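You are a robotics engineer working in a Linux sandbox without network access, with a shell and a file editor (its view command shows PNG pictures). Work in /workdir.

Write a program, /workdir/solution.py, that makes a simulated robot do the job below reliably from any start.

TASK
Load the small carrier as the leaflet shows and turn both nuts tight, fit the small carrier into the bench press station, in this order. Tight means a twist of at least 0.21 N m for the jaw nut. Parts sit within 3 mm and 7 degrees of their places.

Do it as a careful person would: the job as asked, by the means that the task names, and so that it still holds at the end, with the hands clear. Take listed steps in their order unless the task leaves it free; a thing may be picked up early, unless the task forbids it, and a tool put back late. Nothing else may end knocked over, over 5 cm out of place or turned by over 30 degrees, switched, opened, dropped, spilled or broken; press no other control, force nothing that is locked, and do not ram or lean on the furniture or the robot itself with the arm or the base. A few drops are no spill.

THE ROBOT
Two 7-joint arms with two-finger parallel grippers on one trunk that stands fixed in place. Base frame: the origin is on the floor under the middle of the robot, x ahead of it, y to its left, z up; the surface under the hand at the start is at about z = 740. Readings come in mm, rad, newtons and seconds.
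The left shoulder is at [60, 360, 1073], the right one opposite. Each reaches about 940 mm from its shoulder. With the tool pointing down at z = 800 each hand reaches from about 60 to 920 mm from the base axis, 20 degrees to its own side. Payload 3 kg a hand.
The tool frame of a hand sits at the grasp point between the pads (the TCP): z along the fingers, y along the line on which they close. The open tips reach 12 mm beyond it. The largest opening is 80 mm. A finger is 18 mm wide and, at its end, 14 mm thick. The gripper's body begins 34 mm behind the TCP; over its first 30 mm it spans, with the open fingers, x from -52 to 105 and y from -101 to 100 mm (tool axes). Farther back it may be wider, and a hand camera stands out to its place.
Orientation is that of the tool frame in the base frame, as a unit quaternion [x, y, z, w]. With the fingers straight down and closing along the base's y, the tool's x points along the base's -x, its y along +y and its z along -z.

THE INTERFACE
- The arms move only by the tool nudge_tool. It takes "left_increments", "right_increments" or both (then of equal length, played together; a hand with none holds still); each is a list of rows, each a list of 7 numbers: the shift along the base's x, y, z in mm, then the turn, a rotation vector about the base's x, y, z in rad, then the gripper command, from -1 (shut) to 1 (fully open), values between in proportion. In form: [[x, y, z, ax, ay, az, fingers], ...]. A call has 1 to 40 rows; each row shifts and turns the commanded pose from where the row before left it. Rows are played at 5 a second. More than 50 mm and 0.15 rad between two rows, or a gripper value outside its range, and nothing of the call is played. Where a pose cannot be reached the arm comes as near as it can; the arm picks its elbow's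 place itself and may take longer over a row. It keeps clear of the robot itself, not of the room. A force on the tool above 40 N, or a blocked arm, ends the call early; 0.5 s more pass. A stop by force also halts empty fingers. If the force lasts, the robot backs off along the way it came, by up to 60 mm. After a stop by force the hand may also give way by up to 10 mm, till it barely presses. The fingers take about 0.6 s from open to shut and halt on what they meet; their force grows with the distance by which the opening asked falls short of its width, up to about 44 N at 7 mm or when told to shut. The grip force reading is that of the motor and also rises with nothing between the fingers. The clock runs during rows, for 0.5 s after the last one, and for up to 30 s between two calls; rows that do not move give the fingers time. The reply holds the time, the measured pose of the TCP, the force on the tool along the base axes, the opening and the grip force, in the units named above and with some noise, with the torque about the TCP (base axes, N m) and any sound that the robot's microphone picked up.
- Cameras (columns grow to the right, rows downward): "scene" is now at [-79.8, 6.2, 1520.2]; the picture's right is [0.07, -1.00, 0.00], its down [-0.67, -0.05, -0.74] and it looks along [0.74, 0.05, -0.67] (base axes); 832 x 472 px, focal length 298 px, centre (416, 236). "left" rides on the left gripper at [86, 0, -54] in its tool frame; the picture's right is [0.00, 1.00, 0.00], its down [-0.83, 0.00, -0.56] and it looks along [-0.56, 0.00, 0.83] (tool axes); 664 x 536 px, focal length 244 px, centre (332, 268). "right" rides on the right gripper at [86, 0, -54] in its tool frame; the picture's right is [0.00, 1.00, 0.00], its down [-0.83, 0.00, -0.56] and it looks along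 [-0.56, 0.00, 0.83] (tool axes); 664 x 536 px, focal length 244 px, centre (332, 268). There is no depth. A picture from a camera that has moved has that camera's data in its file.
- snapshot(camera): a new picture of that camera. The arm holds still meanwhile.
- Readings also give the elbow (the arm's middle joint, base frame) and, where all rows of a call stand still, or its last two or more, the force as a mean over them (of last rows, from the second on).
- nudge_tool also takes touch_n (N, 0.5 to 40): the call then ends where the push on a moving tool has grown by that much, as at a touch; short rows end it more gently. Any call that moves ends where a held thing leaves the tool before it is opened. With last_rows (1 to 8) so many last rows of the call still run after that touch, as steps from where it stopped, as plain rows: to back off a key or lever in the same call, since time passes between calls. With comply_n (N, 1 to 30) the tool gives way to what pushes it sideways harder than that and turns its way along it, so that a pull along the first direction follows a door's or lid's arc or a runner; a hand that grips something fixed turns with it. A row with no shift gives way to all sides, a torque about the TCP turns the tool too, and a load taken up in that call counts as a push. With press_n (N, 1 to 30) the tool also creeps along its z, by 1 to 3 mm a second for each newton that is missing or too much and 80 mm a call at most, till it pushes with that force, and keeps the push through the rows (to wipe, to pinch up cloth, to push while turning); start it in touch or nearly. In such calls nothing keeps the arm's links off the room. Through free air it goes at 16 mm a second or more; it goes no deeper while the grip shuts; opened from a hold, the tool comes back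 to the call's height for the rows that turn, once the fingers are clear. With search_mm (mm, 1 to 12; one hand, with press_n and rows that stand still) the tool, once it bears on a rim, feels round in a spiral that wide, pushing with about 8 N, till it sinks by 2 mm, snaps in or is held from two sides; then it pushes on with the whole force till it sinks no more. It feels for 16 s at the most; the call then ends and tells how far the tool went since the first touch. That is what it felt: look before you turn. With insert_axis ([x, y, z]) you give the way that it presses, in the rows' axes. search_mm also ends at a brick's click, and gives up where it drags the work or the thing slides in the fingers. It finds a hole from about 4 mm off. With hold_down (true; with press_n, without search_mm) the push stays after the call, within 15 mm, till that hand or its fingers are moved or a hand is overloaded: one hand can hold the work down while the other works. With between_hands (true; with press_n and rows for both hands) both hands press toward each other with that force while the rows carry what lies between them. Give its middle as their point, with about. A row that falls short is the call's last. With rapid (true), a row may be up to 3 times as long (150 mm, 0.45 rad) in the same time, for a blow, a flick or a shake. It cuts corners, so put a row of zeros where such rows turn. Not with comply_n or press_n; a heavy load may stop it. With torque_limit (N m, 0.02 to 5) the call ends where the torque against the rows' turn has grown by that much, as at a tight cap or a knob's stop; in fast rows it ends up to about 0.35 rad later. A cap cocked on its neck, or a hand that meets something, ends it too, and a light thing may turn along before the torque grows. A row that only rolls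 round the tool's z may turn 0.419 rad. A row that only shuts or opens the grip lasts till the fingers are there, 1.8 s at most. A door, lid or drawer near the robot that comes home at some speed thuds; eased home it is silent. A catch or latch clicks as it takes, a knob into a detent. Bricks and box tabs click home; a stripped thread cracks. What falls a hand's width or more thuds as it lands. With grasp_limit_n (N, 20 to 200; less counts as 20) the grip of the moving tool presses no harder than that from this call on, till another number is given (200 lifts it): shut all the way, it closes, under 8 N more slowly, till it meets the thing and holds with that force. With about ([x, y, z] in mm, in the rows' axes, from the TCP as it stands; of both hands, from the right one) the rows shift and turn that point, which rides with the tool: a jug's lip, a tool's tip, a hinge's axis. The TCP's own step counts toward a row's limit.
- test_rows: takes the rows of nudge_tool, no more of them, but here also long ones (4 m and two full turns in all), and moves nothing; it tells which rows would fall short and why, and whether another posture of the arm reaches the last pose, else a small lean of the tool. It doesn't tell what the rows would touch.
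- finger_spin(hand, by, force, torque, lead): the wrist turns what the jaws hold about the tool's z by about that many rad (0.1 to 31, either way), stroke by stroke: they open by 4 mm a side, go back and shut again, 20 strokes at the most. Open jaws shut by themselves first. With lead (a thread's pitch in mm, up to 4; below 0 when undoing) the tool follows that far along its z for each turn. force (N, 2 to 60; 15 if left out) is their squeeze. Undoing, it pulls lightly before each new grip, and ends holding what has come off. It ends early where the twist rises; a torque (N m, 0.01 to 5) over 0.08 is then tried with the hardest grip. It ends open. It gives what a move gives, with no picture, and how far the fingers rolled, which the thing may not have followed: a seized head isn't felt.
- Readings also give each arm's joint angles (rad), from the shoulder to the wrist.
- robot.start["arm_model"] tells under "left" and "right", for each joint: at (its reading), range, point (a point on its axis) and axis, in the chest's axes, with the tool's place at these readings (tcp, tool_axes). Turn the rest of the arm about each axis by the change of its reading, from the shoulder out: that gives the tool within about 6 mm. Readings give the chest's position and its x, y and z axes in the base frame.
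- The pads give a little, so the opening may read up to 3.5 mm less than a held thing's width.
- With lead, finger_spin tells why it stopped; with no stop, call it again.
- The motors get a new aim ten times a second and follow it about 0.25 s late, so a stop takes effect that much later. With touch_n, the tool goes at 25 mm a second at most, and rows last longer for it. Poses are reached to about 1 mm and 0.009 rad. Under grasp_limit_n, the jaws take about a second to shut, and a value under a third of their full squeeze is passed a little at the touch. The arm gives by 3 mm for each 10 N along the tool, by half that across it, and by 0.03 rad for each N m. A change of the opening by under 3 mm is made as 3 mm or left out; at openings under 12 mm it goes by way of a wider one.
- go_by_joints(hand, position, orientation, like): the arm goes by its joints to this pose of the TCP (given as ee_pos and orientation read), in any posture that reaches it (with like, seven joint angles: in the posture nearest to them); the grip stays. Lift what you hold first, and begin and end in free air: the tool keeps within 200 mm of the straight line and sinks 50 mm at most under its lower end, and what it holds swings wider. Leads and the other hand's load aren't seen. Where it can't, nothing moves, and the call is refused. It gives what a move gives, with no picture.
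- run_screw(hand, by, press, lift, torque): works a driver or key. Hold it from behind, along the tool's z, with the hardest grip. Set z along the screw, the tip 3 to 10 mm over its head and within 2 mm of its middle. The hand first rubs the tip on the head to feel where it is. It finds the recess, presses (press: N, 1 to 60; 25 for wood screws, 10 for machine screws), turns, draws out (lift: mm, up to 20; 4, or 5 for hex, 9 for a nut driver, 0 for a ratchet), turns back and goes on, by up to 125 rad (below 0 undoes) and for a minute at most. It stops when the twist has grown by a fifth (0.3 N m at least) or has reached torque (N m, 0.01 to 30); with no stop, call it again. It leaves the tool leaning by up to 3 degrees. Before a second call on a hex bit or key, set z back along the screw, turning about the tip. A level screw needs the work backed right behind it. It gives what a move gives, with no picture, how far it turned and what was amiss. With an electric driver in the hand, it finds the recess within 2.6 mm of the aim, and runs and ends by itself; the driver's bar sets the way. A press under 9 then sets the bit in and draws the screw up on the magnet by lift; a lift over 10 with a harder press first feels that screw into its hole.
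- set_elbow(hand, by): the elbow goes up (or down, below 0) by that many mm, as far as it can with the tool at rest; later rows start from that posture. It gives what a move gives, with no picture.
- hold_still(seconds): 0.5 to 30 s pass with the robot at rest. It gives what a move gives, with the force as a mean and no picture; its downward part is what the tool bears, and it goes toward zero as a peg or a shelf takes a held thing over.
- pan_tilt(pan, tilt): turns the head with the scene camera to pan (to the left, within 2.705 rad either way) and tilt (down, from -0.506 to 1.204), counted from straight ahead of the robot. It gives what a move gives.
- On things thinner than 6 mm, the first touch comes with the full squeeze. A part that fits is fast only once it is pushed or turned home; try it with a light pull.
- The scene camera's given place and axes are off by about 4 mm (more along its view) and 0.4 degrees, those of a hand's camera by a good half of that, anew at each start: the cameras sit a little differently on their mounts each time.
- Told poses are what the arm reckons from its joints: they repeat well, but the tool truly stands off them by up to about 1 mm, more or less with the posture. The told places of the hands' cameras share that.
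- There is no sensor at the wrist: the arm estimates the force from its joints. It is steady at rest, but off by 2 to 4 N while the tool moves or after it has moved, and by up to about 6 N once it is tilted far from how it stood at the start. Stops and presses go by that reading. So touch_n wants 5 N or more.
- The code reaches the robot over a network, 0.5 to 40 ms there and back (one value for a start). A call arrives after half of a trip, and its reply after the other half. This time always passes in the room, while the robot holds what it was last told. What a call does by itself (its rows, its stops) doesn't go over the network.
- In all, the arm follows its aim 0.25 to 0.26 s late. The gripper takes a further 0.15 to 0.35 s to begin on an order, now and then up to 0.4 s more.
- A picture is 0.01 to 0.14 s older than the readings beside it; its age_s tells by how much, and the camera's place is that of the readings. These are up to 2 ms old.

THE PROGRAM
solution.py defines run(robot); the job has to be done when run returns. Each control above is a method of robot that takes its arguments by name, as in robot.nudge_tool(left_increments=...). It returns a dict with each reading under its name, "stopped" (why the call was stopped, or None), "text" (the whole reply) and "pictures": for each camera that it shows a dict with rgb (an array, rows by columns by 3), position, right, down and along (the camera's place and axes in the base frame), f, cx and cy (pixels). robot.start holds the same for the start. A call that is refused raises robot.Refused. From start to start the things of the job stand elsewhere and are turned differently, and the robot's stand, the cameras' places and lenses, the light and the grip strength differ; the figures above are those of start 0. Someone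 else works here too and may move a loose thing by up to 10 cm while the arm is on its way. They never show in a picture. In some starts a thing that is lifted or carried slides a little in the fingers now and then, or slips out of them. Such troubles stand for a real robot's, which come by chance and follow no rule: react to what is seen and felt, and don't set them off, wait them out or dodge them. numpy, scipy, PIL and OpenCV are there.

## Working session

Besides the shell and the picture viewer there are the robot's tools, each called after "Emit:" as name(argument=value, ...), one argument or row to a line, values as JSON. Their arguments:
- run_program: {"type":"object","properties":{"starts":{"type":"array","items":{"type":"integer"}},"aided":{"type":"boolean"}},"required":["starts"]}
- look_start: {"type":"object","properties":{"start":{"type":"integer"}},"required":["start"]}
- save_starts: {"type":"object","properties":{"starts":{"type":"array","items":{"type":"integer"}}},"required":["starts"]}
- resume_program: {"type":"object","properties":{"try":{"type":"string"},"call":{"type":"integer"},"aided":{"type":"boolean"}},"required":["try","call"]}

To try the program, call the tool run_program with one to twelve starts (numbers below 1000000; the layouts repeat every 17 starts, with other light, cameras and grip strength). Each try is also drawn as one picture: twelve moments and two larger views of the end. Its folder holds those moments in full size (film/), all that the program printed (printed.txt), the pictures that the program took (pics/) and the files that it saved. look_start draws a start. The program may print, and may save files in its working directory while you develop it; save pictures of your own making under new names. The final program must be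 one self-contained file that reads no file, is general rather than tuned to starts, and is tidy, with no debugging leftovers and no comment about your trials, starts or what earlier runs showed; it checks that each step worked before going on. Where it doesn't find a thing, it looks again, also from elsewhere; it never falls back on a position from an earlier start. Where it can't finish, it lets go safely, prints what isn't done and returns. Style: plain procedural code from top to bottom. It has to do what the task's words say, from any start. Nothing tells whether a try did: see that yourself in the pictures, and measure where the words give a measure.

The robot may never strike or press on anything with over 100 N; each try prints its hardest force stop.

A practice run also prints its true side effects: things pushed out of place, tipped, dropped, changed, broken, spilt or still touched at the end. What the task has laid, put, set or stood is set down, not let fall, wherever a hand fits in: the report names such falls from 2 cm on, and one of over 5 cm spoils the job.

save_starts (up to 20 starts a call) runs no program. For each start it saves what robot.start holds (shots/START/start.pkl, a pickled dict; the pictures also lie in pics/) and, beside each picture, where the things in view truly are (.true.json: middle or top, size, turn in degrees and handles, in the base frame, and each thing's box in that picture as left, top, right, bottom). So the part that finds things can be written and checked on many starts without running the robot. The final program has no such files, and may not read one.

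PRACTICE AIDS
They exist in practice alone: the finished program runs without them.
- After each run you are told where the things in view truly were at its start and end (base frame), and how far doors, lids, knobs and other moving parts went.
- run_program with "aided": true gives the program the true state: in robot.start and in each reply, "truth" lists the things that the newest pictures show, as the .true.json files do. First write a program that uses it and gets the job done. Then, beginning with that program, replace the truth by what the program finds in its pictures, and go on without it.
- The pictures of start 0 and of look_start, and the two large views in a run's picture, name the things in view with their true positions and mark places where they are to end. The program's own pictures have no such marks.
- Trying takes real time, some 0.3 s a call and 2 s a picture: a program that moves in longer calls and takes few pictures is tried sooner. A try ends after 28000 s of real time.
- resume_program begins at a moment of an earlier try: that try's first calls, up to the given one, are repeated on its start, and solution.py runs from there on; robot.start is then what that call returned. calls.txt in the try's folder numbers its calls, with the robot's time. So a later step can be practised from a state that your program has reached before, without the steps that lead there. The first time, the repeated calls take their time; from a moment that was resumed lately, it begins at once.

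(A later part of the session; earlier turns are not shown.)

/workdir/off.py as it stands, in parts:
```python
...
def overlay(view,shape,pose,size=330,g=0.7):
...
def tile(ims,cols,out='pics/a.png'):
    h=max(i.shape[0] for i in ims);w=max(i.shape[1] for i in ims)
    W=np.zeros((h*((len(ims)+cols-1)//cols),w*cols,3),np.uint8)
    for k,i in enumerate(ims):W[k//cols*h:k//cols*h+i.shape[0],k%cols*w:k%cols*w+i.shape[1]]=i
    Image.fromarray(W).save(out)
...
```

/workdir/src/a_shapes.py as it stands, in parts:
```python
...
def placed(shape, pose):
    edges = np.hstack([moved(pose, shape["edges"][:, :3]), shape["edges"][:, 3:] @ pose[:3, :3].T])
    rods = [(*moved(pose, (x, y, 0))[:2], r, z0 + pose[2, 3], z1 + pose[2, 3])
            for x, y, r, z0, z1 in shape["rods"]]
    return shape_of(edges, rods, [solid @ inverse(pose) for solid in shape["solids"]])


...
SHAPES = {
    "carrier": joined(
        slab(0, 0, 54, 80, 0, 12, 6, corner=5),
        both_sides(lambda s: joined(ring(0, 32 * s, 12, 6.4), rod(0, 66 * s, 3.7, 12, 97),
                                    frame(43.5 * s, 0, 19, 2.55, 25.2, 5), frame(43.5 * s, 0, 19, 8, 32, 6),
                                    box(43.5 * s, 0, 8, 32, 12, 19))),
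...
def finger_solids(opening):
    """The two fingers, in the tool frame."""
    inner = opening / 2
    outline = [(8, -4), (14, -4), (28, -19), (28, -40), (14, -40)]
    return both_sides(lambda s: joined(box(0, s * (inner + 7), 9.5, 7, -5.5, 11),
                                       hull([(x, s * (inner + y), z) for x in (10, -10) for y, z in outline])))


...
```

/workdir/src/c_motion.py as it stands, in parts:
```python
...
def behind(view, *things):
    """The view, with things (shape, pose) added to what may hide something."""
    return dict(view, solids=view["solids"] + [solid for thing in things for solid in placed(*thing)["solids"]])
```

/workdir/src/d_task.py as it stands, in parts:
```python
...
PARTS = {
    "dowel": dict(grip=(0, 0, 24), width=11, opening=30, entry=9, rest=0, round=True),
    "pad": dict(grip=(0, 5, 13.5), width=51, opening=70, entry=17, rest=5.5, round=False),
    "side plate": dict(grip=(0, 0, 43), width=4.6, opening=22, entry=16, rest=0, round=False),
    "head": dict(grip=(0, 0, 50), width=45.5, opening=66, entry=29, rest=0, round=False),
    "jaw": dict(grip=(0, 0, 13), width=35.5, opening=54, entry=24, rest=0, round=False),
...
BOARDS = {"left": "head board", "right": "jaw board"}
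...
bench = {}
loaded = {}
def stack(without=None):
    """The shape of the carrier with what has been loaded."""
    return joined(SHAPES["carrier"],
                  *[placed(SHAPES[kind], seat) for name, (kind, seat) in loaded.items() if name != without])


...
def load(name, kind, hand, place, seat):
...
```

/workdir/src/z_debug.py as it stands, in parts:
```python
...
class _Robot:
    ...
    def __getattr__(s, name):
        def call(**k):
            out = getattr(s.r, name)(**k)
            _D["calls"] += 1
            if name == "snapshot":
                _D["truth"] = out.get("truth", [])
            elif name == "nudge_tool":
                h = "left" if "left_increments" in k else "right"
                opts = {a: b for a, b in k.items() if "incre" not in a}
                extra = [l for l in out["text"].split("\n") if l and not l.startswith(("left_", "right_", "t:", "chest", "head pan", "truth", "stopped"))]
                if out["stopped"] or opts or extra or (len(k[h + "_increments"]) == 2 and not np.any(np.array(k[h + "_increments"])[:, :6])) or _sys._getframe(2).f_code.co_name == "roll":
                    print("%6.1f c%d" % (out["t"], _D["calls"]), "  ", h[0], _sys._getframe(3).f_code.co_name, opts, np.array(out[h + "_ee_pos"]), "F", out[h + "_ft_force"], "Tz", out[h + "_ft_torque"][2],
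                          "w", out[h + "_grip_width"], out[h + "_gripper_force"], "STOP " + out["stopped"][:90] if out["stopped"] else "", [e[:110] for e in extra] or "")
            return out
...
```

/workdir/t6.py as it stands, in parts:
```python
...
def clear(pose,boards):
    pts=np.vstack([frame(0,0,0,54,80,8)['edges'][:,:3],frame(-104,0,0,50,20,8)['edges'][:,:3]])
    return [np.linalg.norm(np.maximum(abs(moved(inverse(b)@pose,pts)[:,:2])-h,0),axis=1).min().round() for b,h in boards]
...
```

```bash
cd /workdir && sed -i 's/"truth", "stopped"))/"truth", "stopped", "left joints", "right joints"))/; s/out\["stopped"\]\[:90\]/out["stopped"].split(":")[-1][:45]/' src/z_debug.py; cat > pl.sh <<'EOF'
#!/bin/sh
# pl.sh run from to
sed -E 's/ +\["(left|right) joints allow[^]]*\]"\]//; s/STOP stopped in row ([0-9]+) \([a-z ]*\): (.{0,40}).*/STOP\1 \2/' /workdir/runs/$1/printed.txt | grep -Ev '^ *[0-9.]+ c[0-9]+ +[lr] (settle|travel|rise|find|over_part|overviews|over_carrier|line_up|park|around_nut) \{\} .* [0-9.]+ *$' | awk -v a=${2:-0} -v b=${3:-99999} '{c=substr($2,2)+0; if ($2 !~ /^c[0-9]/ || (c>=a && c<=b)) print}' | cut -c1-175
EOF
chmod +x pl.sh; ./pl.sh 017_start2 0 262
```

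```text
   2.4 c3   #3 find jaw board (646.3 -107.1 740.0 y1.7 t0.0) share 1.00 
   8.6 c7   #7 find head board (720.3 330.4 740.6 y4.7 t0.0) share 1.00 
  13.3 c10   #10 find press (960.8 90.2 739.5 y0.0 t0.1) share 1.00 
  16.5 c13   #13 find carrier (731.8 92.0 740.1 y-0.4 t0.0) share 0.89 | true-est [-0.3  0.6] z [740.0, 838.0] yaw 0.0 tilt 0
  16.5 c13 == bring_to_work_place
  21.8 c16   #16 follow_carrier stack (731.9 92.3 740.2 y-0.3 t0.1) share 0.91 | true-est [-0.4  0.3] z [740.0, 838.0] yaw 0.0 tilt 0
  26.3 c20    l take_hold {'touch_n': 8} [665.6  92.7 764.8] F [-0.5, -0.2, 2.7] Tz -0.19 w 56.1 0.0
  28.1 c21    l take_hold {} [665.5  93.  764.9] F [0.9, -0.8, 1.2] Tz -0.25 w 31.9 40.4
  31.4 c23    l bring_to_work_place {} [575.2  91.  773. ] F [1.1, 0.1, -6.3] Tz -0.11 w 31.9 39.6
  32.5 c24    l bring_to_work_place {'touch_n': 12} [574.3  90.  765. ] F [2.0, -0.1, -1.2] Tz -0.29 w 31.9 40.3
  34.2 c25    l bring_to_work_place {} [574.3  89.9 765. ] F [0.7, 0.2, 2.4] Tz -0.26 w 55.8 0.1
  36.4 c28   #28 follow_carrier stack (640.5 90.1 740.1 y0.0 t0.0) share 0.89 | true-est [ 0.1 -0.1] z [740.0, 838.0] yaw 0.0 tilt 0
  37.3 c29 == load left dowel dowel
  41.8 c32   #32 over_part dowel (613.3 352.4 744.3 y24.7 t0.0) share 0.93 | true-est [-0.3 -0.4] z [744.0, 770.0] yaw 5.0 tilt 0
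  46.0 c36    l pick {'touch_n': 8} [613.6 353.2 767.5] F [-0.5, -2.2, 0.4] Tz -0.38 w 29.8 0.2
  47.3 c37    l pick {} [613.6 353.  767.6] F [-0.2, -2.1, 0.4] Tz -0.52 w 10.8 39.6
  52.9 c41   #41 seen_in_hand dowel (640.7 121.5 762.6 y20.2 t0.9) share 0.78 | true-est [-0.7  0.5] z [762.0, 788.0] yaw 1.0 tilt 0
  52.9 c41   #41 follow_carrier stack (640.5 90.2 740.4 y0.1 t0.1) share 0.84 | true-est [ 0.  -0.2] z [740.0, 838.0] yaw 0.0 tilt 0
  57.4 c45    l insert {'touch_n': 7} [640.5 122.6 766.4] F [0.4, 0.1, 2.1] Tz -0.21 w 10.8 39.4 STOP7 the force on the tool changed by as much
  58.8 c46    l load {} [640.5 122.7 766.4] F [0.6, 0.0, 1.7] Tz -0.21 w 21.7 0.1
  61.1 c49   #49 load dowel (640.3 122.2 743.5 y20.1 t0.5) share 0.96 | true-est [-0.3 -0.2] z [743.0, 769.0] yaw 0.0 tilt 0
  61.1 c49 == load right dowel dowel
  67.7 c52   #52 over_part dowel (609.6 396.1 743.9 y164.7 t0.0) share 0.93 | true-est [0.4 0.9] z [744.0, 770.0] yaw 5.0 tilt 0
  69.6 c53    l pick {'touch_n': 8} [610.5 396.4 768.3] F [0.2, -1.8, 1.9] Tz -0.18 w 29.8 0.2
  71.0 c54    l pick {} [610.  396.3 768.4] F [-0.3, -0.7, 1.8] Tz -0.2 w 10.8 40.2
  77.4 c58   #58 seen_in_hand dowel (641.0 58.5 761.9 y160.0 t0.6) share 0.87 | true-est [0.  0.5] z [762.0, 788.0] yaw 0.0 tilt 1
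  77.4 c58   #58 follow_carrier stack (640.4 89.9 740.0 y-0.0 t0.1) share 0.85 | true-est [0.1 0. ] z [740.0, 838.0] yaw 0.0 tilt 0
  81.9 c62    l insert {'touch_n': 7} [640.8  57.9 767.4] F [0.2, -2.1, 0.8] Tz -0.33 w 10.8 40.0 STOP7 the force on the tool changed by as much
  83.2 c63    l load {} [640.8  57.9 767.4] F [0.6, -2.0, 0.9] Tz -0.35 w 22.0 0.0
  85.5 c66   #66 load dowel (640.4 57.6 743.1 y160.0 t0.6) share 0.94 | true-est [0.6 0.4] z [743.0, 769.0] yaw 0.0 tilt 0
  85.5 c66 == load nylon pad pad
  92.3 c69   #69 over_part pad (785.4 274.3 754.7 y4.8 t0.0) share 0.99 | true-est [-0.4 -0.3] z [754.0, 762.0] yaw 5.0 tilt 0
  95.7 c72    l pick {'touch_n': 8} [784.3 278.9 767.3] F [0.3, -0.9, 2.0] Tz -0.19 w 70.4 0.1
  97.6 c73    l pick {} [784.4 278.9 767.4] F [0.2, -0.6, 1.8] Tz -0.11 w 51.1 39.9
 103.2 c77   #77 seen_in_hand pad (641.0 89.6 780.6 y-0.0 t0.1) share 0.77 | true-est [ 0.  -0.6] z [780.0, 788.0] yaw 0.0 tilt 0
 103.2 c77   #77 follow_carrier stack (640.8 91.6 740.4 y0.0 t0.0) share 0.79 | true-est [-0.2 -1.6] z [740.0, 838.0] yaw 0.0 tilt 0
 106.6 c79    l insert {'touch_n': 7} [640.9  95.6 771.4] F [0.1, 1.0, 1.6] Tz -0.34 w 51.1 39.7 STOP8 the force on the tool changed by as much
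 108.6 c81    l load {} [640.8  95.9 773.1] F [-0.8, 0.1, 1.1] Tz -0.19 w 62.0 0.0
 111.0 c84   #84 load pad (641.2 91.3 752.8 y0.0 t0.2) share 0.90 | true-est [-0.2 -0.3] z [752.0, 760.0] yaw 0.0 tilt 0
 111.0 c84 == load far side plate side plate
 114.9 c87   #87 over_part side plate (680.0 277.2 744.1 y4.8 t0.0) share 0.92 | true-est [-0.  -0.2] z [744.0, 790.0] yaw 5.0 tilt 0
 117.6 c89    l pick {'touch_n': 8} [680.8 276.7 787.1] F [-0.5, 0.1, 1.3] Tz -0.23 w 22.0 0.0
 118.9 c90    l pick {} [680.4 277.7 787.1] F [-0.3, 0.3, 1.3] Tz -0.28 w 4.7 39.9
 124.0 c94   #94 seen_in_hand side plate (684.9 91.2 768.6 y-0.0 t0.9) share 0.93 | true-est [0.1 0.8] z [769.0, 815.0] yaw 0.0 tilt 0
 124.0 c94   #94 follow_carrier stack (640.8 90.1 740.2 y-0.0 t0.2) share 0.78 | true-est [-0.5 -0.2] z [740.0, 838.0] yaw 0.0 tilt 0
 129.1 c98    l insert {'touch_n': 7} [684.5  91.3 786.3] F [0.5, -1.8, 1.6] Tz -0.22 w 4.7 40.2 STOP10 the force on the tool changed by as much
 130.4 c99    l load {} [684.5  91.3 786.3] F [0.4, -1.8, 1.4] Tz -0.21 w 15.5 0.0
 132.8 c102   #102 load side plate (683.6 90.5 743.3 y-0.2 t1.0) share 0.89 | true-est [0.4 0.5] z [743.0, 789.0] yaw 0.0 tilt 0
 132.8 c102 == load near side plate side plate
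 137.4 c105   #105 over_part side plate (671.7 376.9 743.9 y4.7 t0.0) share 0.90 | true-est [0.3 0.1] z [744.0, 790.0] yaw 5.0 tilt 0
 141.5 c109    l pick {'touch_n': 8} [672.1 377.1 786.2] F [1.3, -0.1, 1.4] Tz -0.26 w 22.6 0.1
 142.8 c110    l pick {} [672.2 377.1 786.3] F [1.3, 0.0, 1.6] Tz -0.26 w 4.7 39.9
 148.5 c114   #114 seen_in_hand side plate (598.1 89.3 768.9 y-0.2 t1.2) share 0.88 | true-est [-0.1  1.7] z [769.0, 815.0] yaw 0.0 tilt 0
 148.5 c114   #114 follow_carrier stack (640.9 91.1 740.6 y0.6 t0.1) share 0.75 | true-est [-0.3  0.4] z [740.0, 838.0] yaw 0.0 tilt 0
 152.2 c116    l insert {'touch_n': 7} [597.3  90.9 785.7] F [0.7, -0.8, 1.6] Tz -0.14 w 4.7 40.1 STOP10 the force on the tool changed by as much
 153.5 c117    l load {} [597.1  91.9 785.8] F [0.7, -0.5, 1.8] Tz -0.14 w 15.5 0.1
 155.9 c120   #120 load side plate (598.0 91.0 743.5 y0.9 t0.9) share 0.96 | true-est [-1.  0.] z [743.0, 789.0] yaw 1.0 tilt 0
 155.9 c120 == load finned head head
 160.6 c123   #123 over_part head (775.1 399.0 754.2 y4.8 t0.0) share 0.64 | true-est [-0.1 -2. ] z [754.0, 808.0] yaw 5.0 tilt 0
 164.8 c127    l pick {'touch_n': 8} [774.9 398.9 803.8] F [-0.3, -0.5, 2.9] Tz -0.13 w 66.7 0.1
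 166.3 c128    l pick {} [774.8 398.4 804. ] F [1.3, -0.8, 3.0] Tz -0.2 w 45.9 40.0
 172.0 c132   #132 seen_in_hand head (641.5 91.8 799.5 y0.4 t0.9) share 0.59 | true-est [-0.5 -1.8] z [799.0, 854.0] yaw 0.0 tilt 1
 172.0 c132   #132 follow_carrier stack (640.9 91.5 740.1 y0.5 t0.0) share 0.83 | true-est [-0.5 -0.1] z [740.0, 838.0] yaw 0.0 tilt 0
 177.7 c136    l insert {'touch_n': 7} [640.4  90.  810. ] F [0.0, -0.2, -0.3] Tz -0.4 w 45.9 39.8
 179.4 c137    l load {} [640.1  90.2 810.1] F [0.2, -1.4, 0.5] Tz -0.44 w 57.0 0.1
 181.8 c140   #140 load head (640.3 90.6 760.1 y-0.0 t0.3) share 0.59 | true-est [-0.3 -1.6] z [760.0, 814.0] yaw 0.0 tilt 0
 185.1 c141 == load clamp jaw jaw
 189.7 c144   #144 over_part jaw (708.4 -104.4 757.8 y-178.3 t0.1) share 0.97 | true-est [-0.4  0.4] z [758.0, 768.0] yaw 2.0 tilt 0
 193.8 c148    r pick {'touch_n': 8} [ 708.2 -104.5  770.9] F [0.6, 0.0, 0.0] Tz -0.01 w 53.9 0.1
 195.7 c149    r pick {} [ 708.5 -105.   770.7] F [-0.5, -0.5, 1.1] Tz -0.12 w 35.6 40.0
 200.5 c153   #153 seen_in_hand jaw (641.5 90.4 847.8 y-179.2 t0.2) share 0.82 | true-est [-0.5 -0.4] z [848.0, 859.0] yaw 1.0 tilt 0
 200.5 c153   #153 follow_carrier stack (640.9 90.4 740.6 y0.3 t0.0) share 0.75 | true-est [-0.4  0.8] z [740.0, 838.0] yaw 0.0 tilt 0
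 204.6 c155    r insert {'touch_n': 7} [640.8  91.  826.6] F [0.3, -0.9, 4.4] Tz -0.08 w 35.6 38.9
 206.4 c156    r load {} [640.8  90.9 826.6] F [1.5, -0.5, 1.8] Tz -0.13 w 46.8 0.0
 208.7 c159   #159 load jaw (640.9 90.5 813.9 y-179.7 t0.3) share 0.94 | true-est [0.1 0.5] z [814.0, 824.0] yaw 1.0 tilt 0
 208.7 c159 == load left nut nut
 212.7 c162   #162 over_part nut (643.2 -148.9 759.4 y-178.3 t0.0) share 0.96 | true-est [-0.2  1.9] z [758.0, 773.0] yaw 2.0 tilt 0
 216.8 c166    r pick {'touch_n': 8} [ 642.9 -147.9  772.9] F [-0.6, -0.6, 2.6] Tz -0.33 w 46.8 0.1
 218.3 c167    r pick {} [ 643.  -148.4  772.8] F [-0.3, -1.1, 1.5] Tz -0.04 w 29.1 40.4
 223.8 c171   #171 seen_in_hand nut (640.4 158.2 849.2 y-179.7 t0.4) share 0.81 | true-est [0.6 1.8] z [848.0, 864.0] yaw 1.0 tilt 1
 223.8 c171   #171 follow_carrier stack (640.3 90.7 739.9 y0.3 t0.1) share 0.73 | true-est [0.1 0.5] z [740.0, 838.0] yaw 0.0 tilt 0
 228.2 c175    r insert {'touch_n': 7} [639.8 155.3 846.3] F [-0.6, -0.3, 2.0] Tz -0.09 w 29.1 39.8 STOP7 the force on the tool changed by as much
 229.6 c176    r load {} [639.9 156.3 846.2] F [-1.7, -1.1, 2.4] Tz -0.09 w 40.0 0.1
 231.9 c179   #179 load nut (640.2 155.0 832.9 y-179.7 t0.3) share 0.95 | true-est [-0.2  2. ] z [831.0, 846.0] yaw 1.0 tilt 0
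 231.9 c179 == load right nut nut
 235.7 c182   #182 over_part nut (640.5 -68.8 759.2 y-178.3 t0.0) share 0.96 | true-est [-0.5  1.8] z [758.0, 773.0] yaw 2.0 tilt 0
 239.8 c186    r pick {'touch_n': 8} [641.  -68.7 772.8] F [0.2, -0.9, 2.1] Tz -0.09 w 48.0 0.1
 241.7 c187    r pick {} [640.9 -68.6 772.9] F [0.0, -0.5, 1.2] Tz -0.1 w 29.1 39.8
 245.9 c191   #191 seen_in_hand nut (641.0 25.8 847.9 y179.9 t0.3) share 0.90 | true-est [-0.   1.2] z [847.0, 863.0] yaw 0.0 tilt 0
 245.9 c191   #191 follow_carrier stack (640.8 91.0 739.6 y0.4 t0.2) share 0.79 | true-est [-0.4  0.3] z [740.0, 838.0] yaw 0.0 tilt 0
 248.9 c193    r insert {'touch_n': 7} [641.3  24.  851.8] F [-0.2, -1.3, 0.8] Tz -0.14 w 29.1 40.0 STOP7 the force on the tool changed by as much
 251.8 c194    r load {'press_n': 9} [641.1  23.6 846.3] F [-3.7, -5.8, 7.7] Tz -0.08 w 29.1 40.1
 253.9 c195    r load {} [641.1  23.5 846.3] F [-0.5, -1.7, 1.0] Tz -0.08 w 40.0 0.0
 256.3 c198   #198 load nut (641.4 23.4 832.6 y-179.6 t0.3) share 0.88 | true-est [-0.4  1.6] z [831.0, 846.0] yaw 1.0 tilt 0
 256.3 c198 == tighten_nuts
 259.9 c199 == bring_to_work_place
 264.7 c202   #202 follow_carrier stack (640.6 91.0 740.2 y0.6 t0.2) share 0.85 | true-est [-0.1  0.3] z [740.0, 838.0] yaw 0.0 tilt 0
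 269.3 c205    l take_hold {'touch_n': 8} [489.7  90.2 768.3] F [-0.6, -0.3, 0.9] Tz -0.27 w 60.1 0.1
 271.4 c206    l take_hold {} [489.1  90.  768.3] F [-0.5, -0.7, 0.7] Tz -0.27 w 41.9 40.1
 271.4 c206 == run_down left nut
 279.2 c209   #209 follow_carrier stack (640.7 91.8 740.0 y0.3 t0.1) share 0.80 | true-est [-0.2 -0.5] z [740.0, 838.0] yaw 0.0 tilt 0
 282.0 c211    r around_nut {'touch_n': 8} [640.  157.4 846.4] F [-1.7, 1.1, 1.3] Tz -0.04 w 48.0 0.2
 283.0 c213   #213 follow_carrier stack (640.7 91.4 739.9 y0.4 t0.1) share 0.80 | true-est [-0.2 -0. ] z [740.0, 838.0] yaw 0.0 tilt 0
 283.0 c213   #213 around_nut nut (640.0 157.0 831.0 y-179.6 t0.1) share 0.80 | true-est [-0.  0.] z [831.0, 846.0] yaw 1.0 tilt 0
 284.8 c214    r run_down {'grasp_limit_n': 34} [640.1 157.2 846.4] F [-1.9, 1.0, 1.0] Tz -0.05 w 29.1 31.9
 288.1 c215    r run_down {} [640.2 157.5 845.4] F [-0.7, 0.0, 5.1] Tz -0.16 w 29.1 32.1
 289.6 c216    r run_down {} [640.3 157.4 844.2] F [-1.0, -0.3, 2.0] Tz -0.21 w 48.0 0.1
 293.9 c219   #219 follow_carrier stack (640.2 91.2 739.8 y0.1 t0.1) share 0.83 | true-est [0.3 0. ] z [740.0, 838.0] yaw 0.0 tilt 0
 293.9 c219   #219 around_nut nut (639.7 156.7 829.9 y0.1 t0.0) share 0.76 | true-est [0.3 0.3] z [830.0, 845.0] yaw 61.0 tilt 0
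 297.9 c223    r run_down {'grasp_limit_n': 34} [640.3 157.3 845.1] F [1.0, -0.8, -0.3] Tz 0.13 w 29.1 32.2
 301.5 c224    r run_down {} [639.8 157.5 844.1] F [0.2, -1.4, 3.2] Tz -0.09 w 29.1 31.1
 302.8 c225    r run_down {} [639.9 157.4 843.1] F [-0.1, -0.9, 0.2] Tz -0.04 w 48.0 0.0
 307.1 c228   #228 follow_carrier stack (640.0 90.4 739.9 y-0.0 t0.1) share 0.81 | true-est [ 0.4 -0.4] z [740.0, 838.0] yaw 0.0 tilt 0
 307.1 c228   #228 around_nut nut (639.9 156.1 829.1 y-0.0 t0.1) share 0.74 | true-est [ 0.1 -0.1] z [829.0, 844.0] yaw 120.0 tilt 0
 309.9 c230    r run_down {'grasp_limit_n': 34} [640.  156.2 844.4] F [0.7, 0.2, -0.4] Tz -0.14 w 29.1 31.5
 313.2 c231    r run_down {} [640.2 156.  843.6] F [-0.2, -3.7, 3.0] Tz -0.14 w 29.1 31.2
 314.9 c232    r run_down {} [639.9 156.1 842.8] F [-0.1, -1.9, 0.6] Tz -0.02 w 48.0 0.0
 319.3 c235   #235 follow_carrier stack (640.1 90.2 739.7 y-0.1 t0.1) share 0.82 | true-est [ 0.4 -0.2] z [740.0, 838.0] yaw 0.0 tilt 0
 319.3 c235   #235 around_nut nut (639.8 155.7 827.7 y-0.1 t0.1) share 0.77 | true-est [0.2 0.3] z [828.0, 843.0] yaw 180.0 tilt 0
 323.4 c239    r run_down {'grasp_limit_n': 34} [640.2 156.1 842.1] F [-1.1, 0.5, -0.6] Tz -0.07 w 29.1 31.8
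 326.7 c240    r run_down {} [640.4 156.1 841.4] F [0.8, -0.9, 0.9] Tz -0.07 w 29.1 31.3
 328.0 c241    r run_down {} [640.5 156.1 841.4] F [0.8, -0.2, 0.5] Tz -0.07 w 48.0 0.1
 332.5 c244   #244 follow_carrier stack (640.3 90.1 739.9 y-0.2 t0.1) share 0.82 | true-est [ 0.2 -0.1] z [740.0, 838.0] yaw 0.0 tilt 0
 332.5 c244   #244 around_nut nut (640.7 156.8 827.3 y-0.2 t0.1) share 0.76 | true-est [-0.7 -0.8] z [827.0, 842.0] yaw 240.0 tilt 0
 336.8 c248    r run_down {'grasp_limit_n': 34} [640.5 156.5 841.8] F [-0.7, -0.9, -0.1] Tz -0.06 w 29.1 30.9
 340.1 c249    r run_down {} [640.  156.5 840.7] F [-0.5, -0.3, 0.5] Tz -0.19 w 29.1 30.7
 341.4 c250    r run_down {} [640.  156.4 840.7] F [-1.0, -1.0, 0.6] Tz -0.14 w 48.0 0.0
 345.8 c253   #253 follow_carrier stack (639.7 89.9 739.8 y-0.2 t0.1) share 0.81 | true-est [-0.2 -0. ] z [740.0, 838.0] yaw 0.0 tilt 0
 345.8 c253   #253 around_nut nut (639.5 155.4 825.7 y-0.2 t0.1) share 0.78 | true-est [0.5 0.6] z [826.0, 841.0] yaw -60.0 tilt 0
 349.9 c257    r run_down {'grasp_limit_n': 34} [640.3 155.7 840.4] F [-2.2, -1.9, 0.3] Tz -0.07 w 29.1 30.5
 352.8 c258    r run_down {} [639.8 155.9 839.6] F [-0.3, -1.8, 2.2] Tz -0.05 w 29.1 30.8
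 354.1 c259    r run_down {} [639.8 155.9 839.6] F [-0.2, -0.7, 1.9] Tz -0.04 w 48.0 0.1
 358.1 c262   #262 follow_carrier stack (640.1 89.8 740.0 y-0.2 t0.1) share 0.81 | true-est [0.4 0.1] z [740.0, 838.0] yaw 0.0 tilt 0
 358.1 c262   #262 around_nut nut (639.9 155.3 825.0 y-0.2 t0.0) share 0.76 | true-est [0.1 0.7] z [825.0, 840.0] yaw 37.0 tilt 0
Traceback (most recent call last):
  File "solution.py", line 835, in tighten_nuts
    tighten(name)
    ~~~~~~~^^^^^^
  File "solution.py", line 1004, in outer
    return inner(*a, **k)
  File "solution.py", line 825, in tighten
    raise RuntimeError(f"the {name} does not get tight")
RuntimeError: the left nut does not get tight
```

```bash
cd /workdir && for r in 017_start2 017_start1; do ./pl.sh $r 262 | grep -E 'tighten|around_nut nut' | sed -E 's/\[[0-9. ]+\] F/F/; s/ r tighten //' | cut -c1-130 | awk '/torque_limit/{printf "\n %s %s %s Tz=%s %s |",$2,$1,$(NF>13?13:NF),$9,""; next} /around_nut/{printf "\n%s",$0;next} /==/{printf "\n%s",$0;next} {for(i=1;i<=NF;i++) if($i=="Tz") printf " %s",$(i+1)}' | tail -32; echo; done
```

```text
 367.5 c272   #272 around_nut nut (641.0 25.0 832.0 y179.9 t0.1) share 0.86 | true-est [-1. -1.] z [831.0, 846.0] yaw 0.0 tilt 0
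 381.0 c281   #281 around_nut nut (640.7 24.6 831.0 y-0.3 t0.1) share 0.86 | true-est [-0.7 -1.6] z [830.0, 845.0] yaw 61.0 tilt 0
 394.2 c290   #290 around_nut nut (640.1 23.7 829.3 y-0.3 t0.0) share 0.76 | true-est [-0.1 -0.7] z [829.0, 844.0] yaw 121.0 tilt 
 405.6 c296   #296 around_nut nut (639.6 23.1 828.0 y-0.3 t0.1) share 0.77 | true-est [ 0.4 -0.1] z [828.0, 843.0] yaw 181.0 tilt 
 417.5 c303   #303 around_nut nut (640.7 24.0 827.3 y-0.1 t0.0) share 0.76 | true-est [-0.7 -0. ] z [827.0, 842.0] yaw 241.0 tilt 
 431.0 c312   #312 around_nut nut (640.3 23.7 826.0 y-0.1 t0.1) share 0.79 | true-est [-0.3  0.3] z [826.0, 841.0] yaw -59.0 tilt 
 444.7 c321   #321 around_nut nut (640.0 23.7 824.8 y-0.2 t0.1) share 0.74 | true-est [0.  0.3] z [825.0, 840.0] yaw 2.0 tilt 0
 447.2 c324 == tighten right nut
 448.9 c327   #327 around_nut nut (640.1 23.4 824.7 y-0.1 t0.1) share 0.75 | true-est [-0.1  0.6] z [825.0, 840.0] yaw 2.0 tilt 0 -0.03
 c331 459.5 31.4 Tz=Tz  | -0.1
 464.9 c335   #335 around_nut nut (641.2 25.1 825.0 y-0.2 t0.1) share 0.89 | true-est [-1.2 -1.1] z [824.0, 839.0] yaw 92.0 tilt 0 -0.18
 c337 474.7 31.5 Tz=Tz  | -0.01 0.18 0.11 0.02 0.03 -0.11
 484.2 c346   #346 around_nut nut (641.1 25.0 824.1 y-0.1 t0.1) share 0.89 | true-est [-1.1 -1. ] z [823.0, 839.0] yaw 237.0 tilt  -0.14
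 c349 488.2 30.1 Tz=Tz  | 0.26 0.19 0.32 0.31 0.45 0.07
 494.3 c355 == tighten left nut
 501.4 c362   #362 around_nut nut (640.1 155.7 825.3 y-0.2 t0.1) share 0.72 | true-est [-0.1  0.3] z [825.0, 840.0] yaw 38.0 tilt  -0.11
 c364 517.4 31.0 Tz=Tz  | -0.22
 523.4 c368   #368 around_nut nut (640.0 155.1 824.1 y-0.4 t0.1) share 0.77 | true-est [0.  0.9] z [824.0, 839.0] yaw 130.0 tilt 0 -0.13
 c373 528.9 31.0 Tz=Tz  | 0.24 0.07 0.08 0.08 0.03 -0.09
 536.8 c382   #382 around_nut nut (640.1 155.2 823.8 y-0.3 t0.1) share 0.77 | true-est [-0.1  0.8] z [824.0, 839.0] yaw 94.0 tilt  0.0
 c386 544.6 29.5 Tz=Tz  | 0.13 0.19 0.32 0.42 0.33 0.01
 550.3 c392 == tighten left nut
 552.9 c395   #395 around_nut nut (640.0 155.1 823.5 y-0.4 t0.1) share 0.79 | true-est [-0.  -0.1] z [824.0, 839.0] yaw 0.0 tilt 0 -0.04
 c400 558.1 29.3 Tz=Tz  | 0.5 0.29 0.13 0.22 0.07 -0.1
 566.4 c409   #409 around_nut nut (640.2 154.7 823.3 y-0.6 t0.1) share 0.80 | true-est [0.8 0.3] z [824.0, 839.0] yaw 0.0 tilt 0 -0.1
 c414 571.8 28.8 Tz=Tz  | 0.41 0.37 0.23 0.06 0.04 -0.09
 579.7 c423   #423 around_nut nut (640.5 154.4 823.4 y-0.7 t0.1) share 0.78 | true-est [0.5 0.6] z [824.0, 839.0] yaw 0.0 tilt 0 -0.16
 c428 584.9 29.4 Tz=Tz  | 0.27 0.17 0.13 0.23 0.02 -0.06
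 592.5 c437   #437 around_nut nut (641.2 154.1 823.5 y-0.9 t0.1) share 0.79 | true-est [-0.2 -0.1] z [824.0, 839.0] yaw 0.0 tilt 0 -0.08
 c442 597.9 29.1 Tz=Tz  | 0.36 0.33 0.26 0.16 -0.01 -0.14
 605.8 c451   #451 around_nut nut (641.4 153.8 823.4 y-1.0 t0.1) share 0.78 | true-est [0.6 0.2] z [824.0, 839.0] yaw -1.0 tilt 0 -0.04
 c456 611.0 29.4 Tz=Tz  | 0.32 0.21 -0.02 0.03 0.15 -0.03

 378.4 c265   #265 around_nut nut (642.5 26.5 831.1 y1.1 t0.0) share 0.77 | true-est [-1.5 -0.5] z [830.0, 845.0] yaw 61.0 tilt 0
 390.4 c272   #272 around_nut nut (641.9 25.5 829.7 y0.9 t0.1) share 0.80 | true-est [ 0.1 -0.5] z [829.0, 844.0] yaw 121.0 tilt 0
 403.8 c281   #281 around_nut nut (642.8 25.8 828.4 y1.1 t0.1) share 0.79 | true-est [-0.8  0.2] z [828.0, 843.0] yaw 181.0 tilt 0
 416.8 c290   #290 around_nut nut (642.5 25.8 827.4 y1.1 t0.1) share 0.78 | true-est [-0.5  0.2] z [827.0, 842.0] yaw 241.0 tilt 0
 429.1 c297   #297 around_nut nut (642.5 25.7 826.3 y1.1 t0.1) share 0.77 | true-est [-0.5  0.3] z [826.0, 841.0] yaw -59.0 tilt 0
 440.7 c303   #303 around_nut nut (642.5 26.0 825.3 y1.1 t0.1) share 0.76 | true-est [-0.5 -0. ] z [825.0, 840.0] yaw 1.0 tilt 0
 449.7 c309   #309 around_nut nut (642.5 26.0 825.0 y1.1 t0.0) share 0.72 | true-est [-0.5 -0. ] z [825.0, 840.0] yaw 214.0 tilt 0
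 449.7 c309 == tighten right nut
 451.8 c312   #312 around_nut nut (642.1 25.7 824.8 y1.0 t0.1) share 0.74 | true-est [-0.1  0.3] z [825.0, 840.0] yaw 214.0 tilt 0 -0.1
 c317 464.2 34.0 Tz=Tz  | -0.04
 469.8 c321   #321 around_nut nut (643.3 26.9 824.3 y1.3 t0.1) share 0.75 | true-est [-1.3 -0.9] z [824.0, 839.0] yaw -56.0 tilt 0 -0.01
 c326 476.9 34.3 Tz=Tz  | 0.25 0.25 0.25 0.24 0.29 -0.17
 482.8 c332 == tighten left nut
 493.6 c341   #341 around_nut nut (640.1 158.4 825.5 y1.1 t0.1) share 0.70 | true-est [-0.1 -0.4] z [825.0, 840.0] yaw 0.0 tilt 0 0.03
 c346 505.8 33.1 Tz=Tz  | 0.0
 512.2 c350   #350 around_nut nut (639.8 157.3 823.9 y0.8 t0.1) share 0.79 | true-est [0.2 0.7] z [824.0, 839.0] yaw 91.0 tilt 0 0.0
 c355 520.6 31.7 Tz=Tz  | 0.19 0.35 0.29 0.32 0.2 -0.02
 526.6 c361 == tighten left nut
 529.1 c364   #364 around_nut nut (640.1 156.3 823.7 y0.3 t0.1) share 0.78 | true-est [-0.1  0.7] z [824.0, 839.0] yaw 10.0 tilt 0 -0.1
 c366 531.8 34.1 Tz=Tz  | 0.17 0.33 0.49 0.34 0.25 -0.1
 538.2 c372 == tighten right nut
 546.5 c381   #381 around_nut nut (641.5 25.3 823.7 y0.4 t0.0) share 0.71 | true-est [-0.5 -0.3] z [824.0, 839.0] yaw 218.0 tilt 0 -0.12
 c386 551.7 34.1 Tz=Tz  | 0.29 0.21 0.16 0.09 0.03 -0.03
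 559.4 c395   #395 around_nut nut (642.1 25.9 824.3 y0.4 t0.1) share 0.83 | true-est [-1.1 -0.9] z [824.0, 839.0] yaw 218.0 tilt 0 -0.07
 c397 562.4 34.3 Tz=Tz  | 0.26 0.24 0.21 0.19 0.06 0.02
 570.1 c406   #406 around_nut nut (642.0 25.7 824.2 y0.3 t0.1) share 0.79 | true-est [-1.  -0.7] z [824.0, 839.0] yaw 218.0 tilt 0 -0.15
 c408 574.2 34.0 Tz=Tz  | 0.28 0.28 0.3 0.28 0.08 -0.06
 582.4 c417   #417 around_nut nut (642.0 25.7 824.2 y0.3 t0.1) share 0.85 | true-est [-1.  -0.7] z [824.0, 839.0] yaw 218.0 tilt 0 -0.05
 c420 586.1 33.3 Tz=Tz  | 0.36 0.25 0.16 0.11 0.04 0.01
 593.8 c429   #429 around_nut nut (642.0 25.6 824.4 y0.3 t0.1) share 0.75 | true-est [-1.  -0.6] z [824.0, 839.0] yaw 218.0 tilt 0 0.01
 c431 596.9 33.7 Tz=Tz  | 0.32 0.24 0.11 0.18 0.0 -0.09
```

```bash
cd /workdir && ./pl.sh 017_start8 135 205
```

```text
 178.8 c135   #135 seen_in_hand head (641.1 89.8 799.8 y0.3 t0.3) share 0.85 | true-est [-0.1  0.2] z [799.0, 854.0] yaw 0.0 tilt 0
 178.8 c135   #135 follow_carrier stack (641.6 89.6 740.4 y0.6 t0.0) share 0.86 | true-est [-1.1  0.9] z [740.0, 838.0] yaw 0.0 tilt 0
 184.4 c139    l insert {'touch_n': 7} [641.7  88.3 810.1] F [-1.0, 2.1, -4.0] Tz 0.14 w 46.0 37.1
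 185.5 c140    l load {} [641.9  88.2 808.6] F [0.2, 2.0, 0.5] Tz 0.06 w 56.7 0.0
 187.8 c143   #143 load head (641.6 89.3 760.3 y0.7 t0.4) share 0.83 | true-est [ 0.4 -0.3] z [760.0, 814.0] yaw 1.0 tilt 0
 191.3 c144 == load clamp jaw jaw
 196.1 c147   #147 over_part jaw (872.4 -209.6 757.8 y158.2 t0.1) share 0.98 | true-est [0.6 0.6] z [758.0, 768.0] yaw -22.0 tilt 0
 196.1 c147 == draw_closer right
 204.4 c152    r draw_closer {'touch_n': 7} [ 901.6 -221.   775.6] F [-1.0, 0.0, 3.0] Tz -0.01 w 43.9 0.1
 206.1 c153    r draw_closer {'touch_n': 15} [ 884.2 -214.5  778.2] F [-0.8, 0.0, 1.6] Tz 0.01 w 43.9 0.1 STOP6 the force on the tool changed by as much
 207.6 c154    r draw_closer {} [ 901.2 -222.1  815.7] F [-1.8, -0.2, 0.4] Tz -0.05 w 43.9 0.1
 213.0 c157   #157 over_part jaw (859.8 -205.1 758.2 y156.5 t0.0) share 0.45 | true-est [1.2 0.1] z [758.0, 768.0] yaw -22.0 tilt 0
 213.0 c157 == find_part right clamp jaw
 217.2 c160   #160 find_part jaw (861.5 -206.4 757.6 y158.1 t0.0) share 0.96 | true-est [-0.5  1.4] z [758.0, 768.0] yaw -22.0 tilt 0
 222.0 c163   #163 over_part jaw (861.4 -205.3 757.9 y157.9 t0.0) share 0.97 | true-est [-0.4  0.3] z [758.0, 768.0] yaw -22.0 tilt 0
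 222.0 c163 == draw_closer right
 230.3 c168    r draw_closer {'touch_n': 7} [ 889.9 -216.8  775.4] F [-1.6, -2.1, 3.1] Tz -0.03 w 43.9 0.0
 232.2 c169    r draw_closer {'touch_n': 15} [ 869.1 -208.1  778.9] F [-2.1, 0.7, 2.4] Tz -0.08 w 43.9 0.1 STOP7 the force on the tool changed by as much
 233.7 c170    r draw_closer {} [ 890.1 -218.6  814.9] F [-1.5, -0.8, 0.3] Tz 0.1 w 43.9 0.0
 239.2 c173   #173 over_part jaw (846.5 -199.5 758.1 y157.7 t0.1) share 0.96 | true-est [0.5 0.5] z [758.0, 768.0] yaw -22.0 tilt 0
 241.0 c176   #176 over_part jaw (846.7 -199.6 758.0 y157.7 t0.1) share 0.96 | true-est [0.3 0.6] z [758.0, 768.0] yaw -22.0 tilt 0
 245.1 c180    r pick {'touch_n': 8} [ 846.7 -200.1  772.7] F [-0.4, 1.1, 3.2] Tz 0.09 w 54.1 0.1
 246.4 c181    r pick {} [ 846.4 -200.   772. ] F [-0.6, 0.8, 2.3] Tz -0.04 w 35.9 37.3
 252.2 c185   #185 seen_in_hand jaw (641.7 90.1 848.0 y-179.1 t0.2) share 0.89 | true-est [0.3 0.9] z [848.0, 859.0] yaw 1.0 tilt 2
 252.2 c185   #185 follow_carrier stack (641.3 89.5 739.8 y-0.5 t0.0) share 0.74 | true-est [-0.8  0.1] z [740.0, 838.0] yaw 0.0 tilt 0
 256.6 c189    r insert {'touch_n': 7} [641.5  88.8 844.3] F [0.2, 0.6, 0.0] Tz 0.05 w 35.9 37.3 STOP8 the force on the tool changed by as much
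 259.5 c190    r load {'press_n': 9} [641.5  88.8 843. ] F [-3.8, -2.2, 7.8] Tz 0.32 w 35.9 37.2
 262.5 c194   #194 seen_in_hand jaw (641.8 90.6 848.9 y179.8 t3.0) share 0.42 | true-est [ 0.2 -0.6] z [840.0, 867.0] yaw 0.0 tilt 6
 262.5 c194   #194 follow_carrier stack (641.3 89.7 740.3 y-0.3 t0.0) share 0.69 | true-est [-0.9  0. ] z [740.0, 838.0] yaw 0.0 tilt 0
 268.1 c198    r insert {'touch_n': 7} [640.8  88.7 831.3] F [-1.0, 0.5, 3.6] Tz 0.0 w 35.9 37.1 STOP13 the force on the tool changed by as much
 271.0 c199    r load {'press_n': 9} [641.1  88.8 830.8] F [-2.0, 0.0, 8.2] Tz -0.02 w 35.9 36.5
 274.0 c203   #203 seen_in_hand jaw (641.5 89.7 848.8 y179.8 t2.5) share 0.48 | true-est [-0.5  0.3] z [841.0, 865.0] yaw -1.0 tilt 5
 274.0 c203   #203 follow_carrier stack (641.1 89.5 740.2 y-0.1 t0.1) share 0.74 | true-est [-0.7  0.4] z [740.0, 838.0] yaw 0.0 tilt 0
 276.4 c204    r insert {'touch_n': 7} [641.2  88.9 844.5] F [-1.0, 0.7, 0.0] Tz 0.08 w 35.9 37.1 STOP8 the force on the tool changed by as much
 279.3 c205    r load {'press_n': 9} [641.3  89.1 830.7] F [-1.5, -0.2, 8.3] Tz 0.2 w 35.9 37.3
Traceback (most recent call last):
  File "solution.py", line 915, in run
    load(*step)
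    ~~~~^^^^^^^
  File "solution.py", line 1004, in outer
    return inner(*a, **k)
  File "solution.py", line 721, in load
    raise RuntimeError(f"the {name} would not go into its seat")
RuntimeError: the clamp jaw would not go into its seat
```

```bash
cd /workdir && ls runs/017_start2/pics | head -12 | tr '\n' ' '; cat > off2.py <<'EOF'
from off import *
exec(open('src/c_motion.py').read()+open('src/d_task.py').read())
TN = {"dowel": "carrier dowel", "side plate": "side plate", "pad": "nylon pad", "head": "finned head", "jaw": "clamp jaw","guide": "short guide", "drift": "guide drift", "nut": "jaw nut","stack":"small carrier"}
def entries(run):
    L=pickle.load(open(f'runs/{run}/log.pkl','rb'))[0]
    F=sorted(glob.glob(f'runs/{run}/pics/*.png'),key=lambda f:int(f.split('/')[-1].split('_')[0]));N={int(f.split('/')[-1].split('_')[0]):f for f in F}
    for e in L: e['file']=N.get(e['call']);e['run']=run
    return L
def viewof(e):
    h='left' if 'left' in e['file'] else 'right';e['hand']=h
    v=dict(e['view'],rgb=np.array(Image.open(e['file']).convert('RGB')).astype(np.float32))
    v['solids']=placed(finger_solids(e['r'][h+'_grip_width']),v['tool'])['solids']
    loaded.clear();loaded.update(e['loaded']);bench.clear();bench.update(e['bench'])
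    if e['by'] in('over_part','find_part'): v=behind(v,(SHAPES[BOARDS[h]],bench[BOARDS[h]]))
    elif e['kind'] in PARTS and e['by']!='around_nut': v=behind(v,(stack(),bench['carrier']))
    return v
def trueof(e):
    L=[t for t in e['truth'] if t['name']==TN[e['kind']]]
    return min(L,key=lambda t:np.linalg.norm(t['centre'][:2]-e['pose'][:2,3]))
EOF
python - <<'EOF'
from off2 import *
ims=[]
for run in ('017_start2','017_start8'):
    for e in entries(run):
        if e['kind']=='head': ims.append(overlay(viewof(e),SHAPES['head'],e['pose'],600,g=0.9))
tile(ims,3)
EOF
```

```text
000_left.json 000_left.png 000_right.json 000_right.png 000_scene.json 000_scene.png 003_right.json 003_right.png 008_left.json 008_left.png 012_left.json 012_left.png Traceback (most recent call last):
  File "<stdin>", line 5, in <module>
  File "/workdir/off2.py", line 10, in viewof
    h='left' if 'left' in e['file'] else 'right';e['hand']=h
                ^^^^^^^^^^^^^^^^^^^
TypeError: argument of type 'NoneType' is not iterable
```

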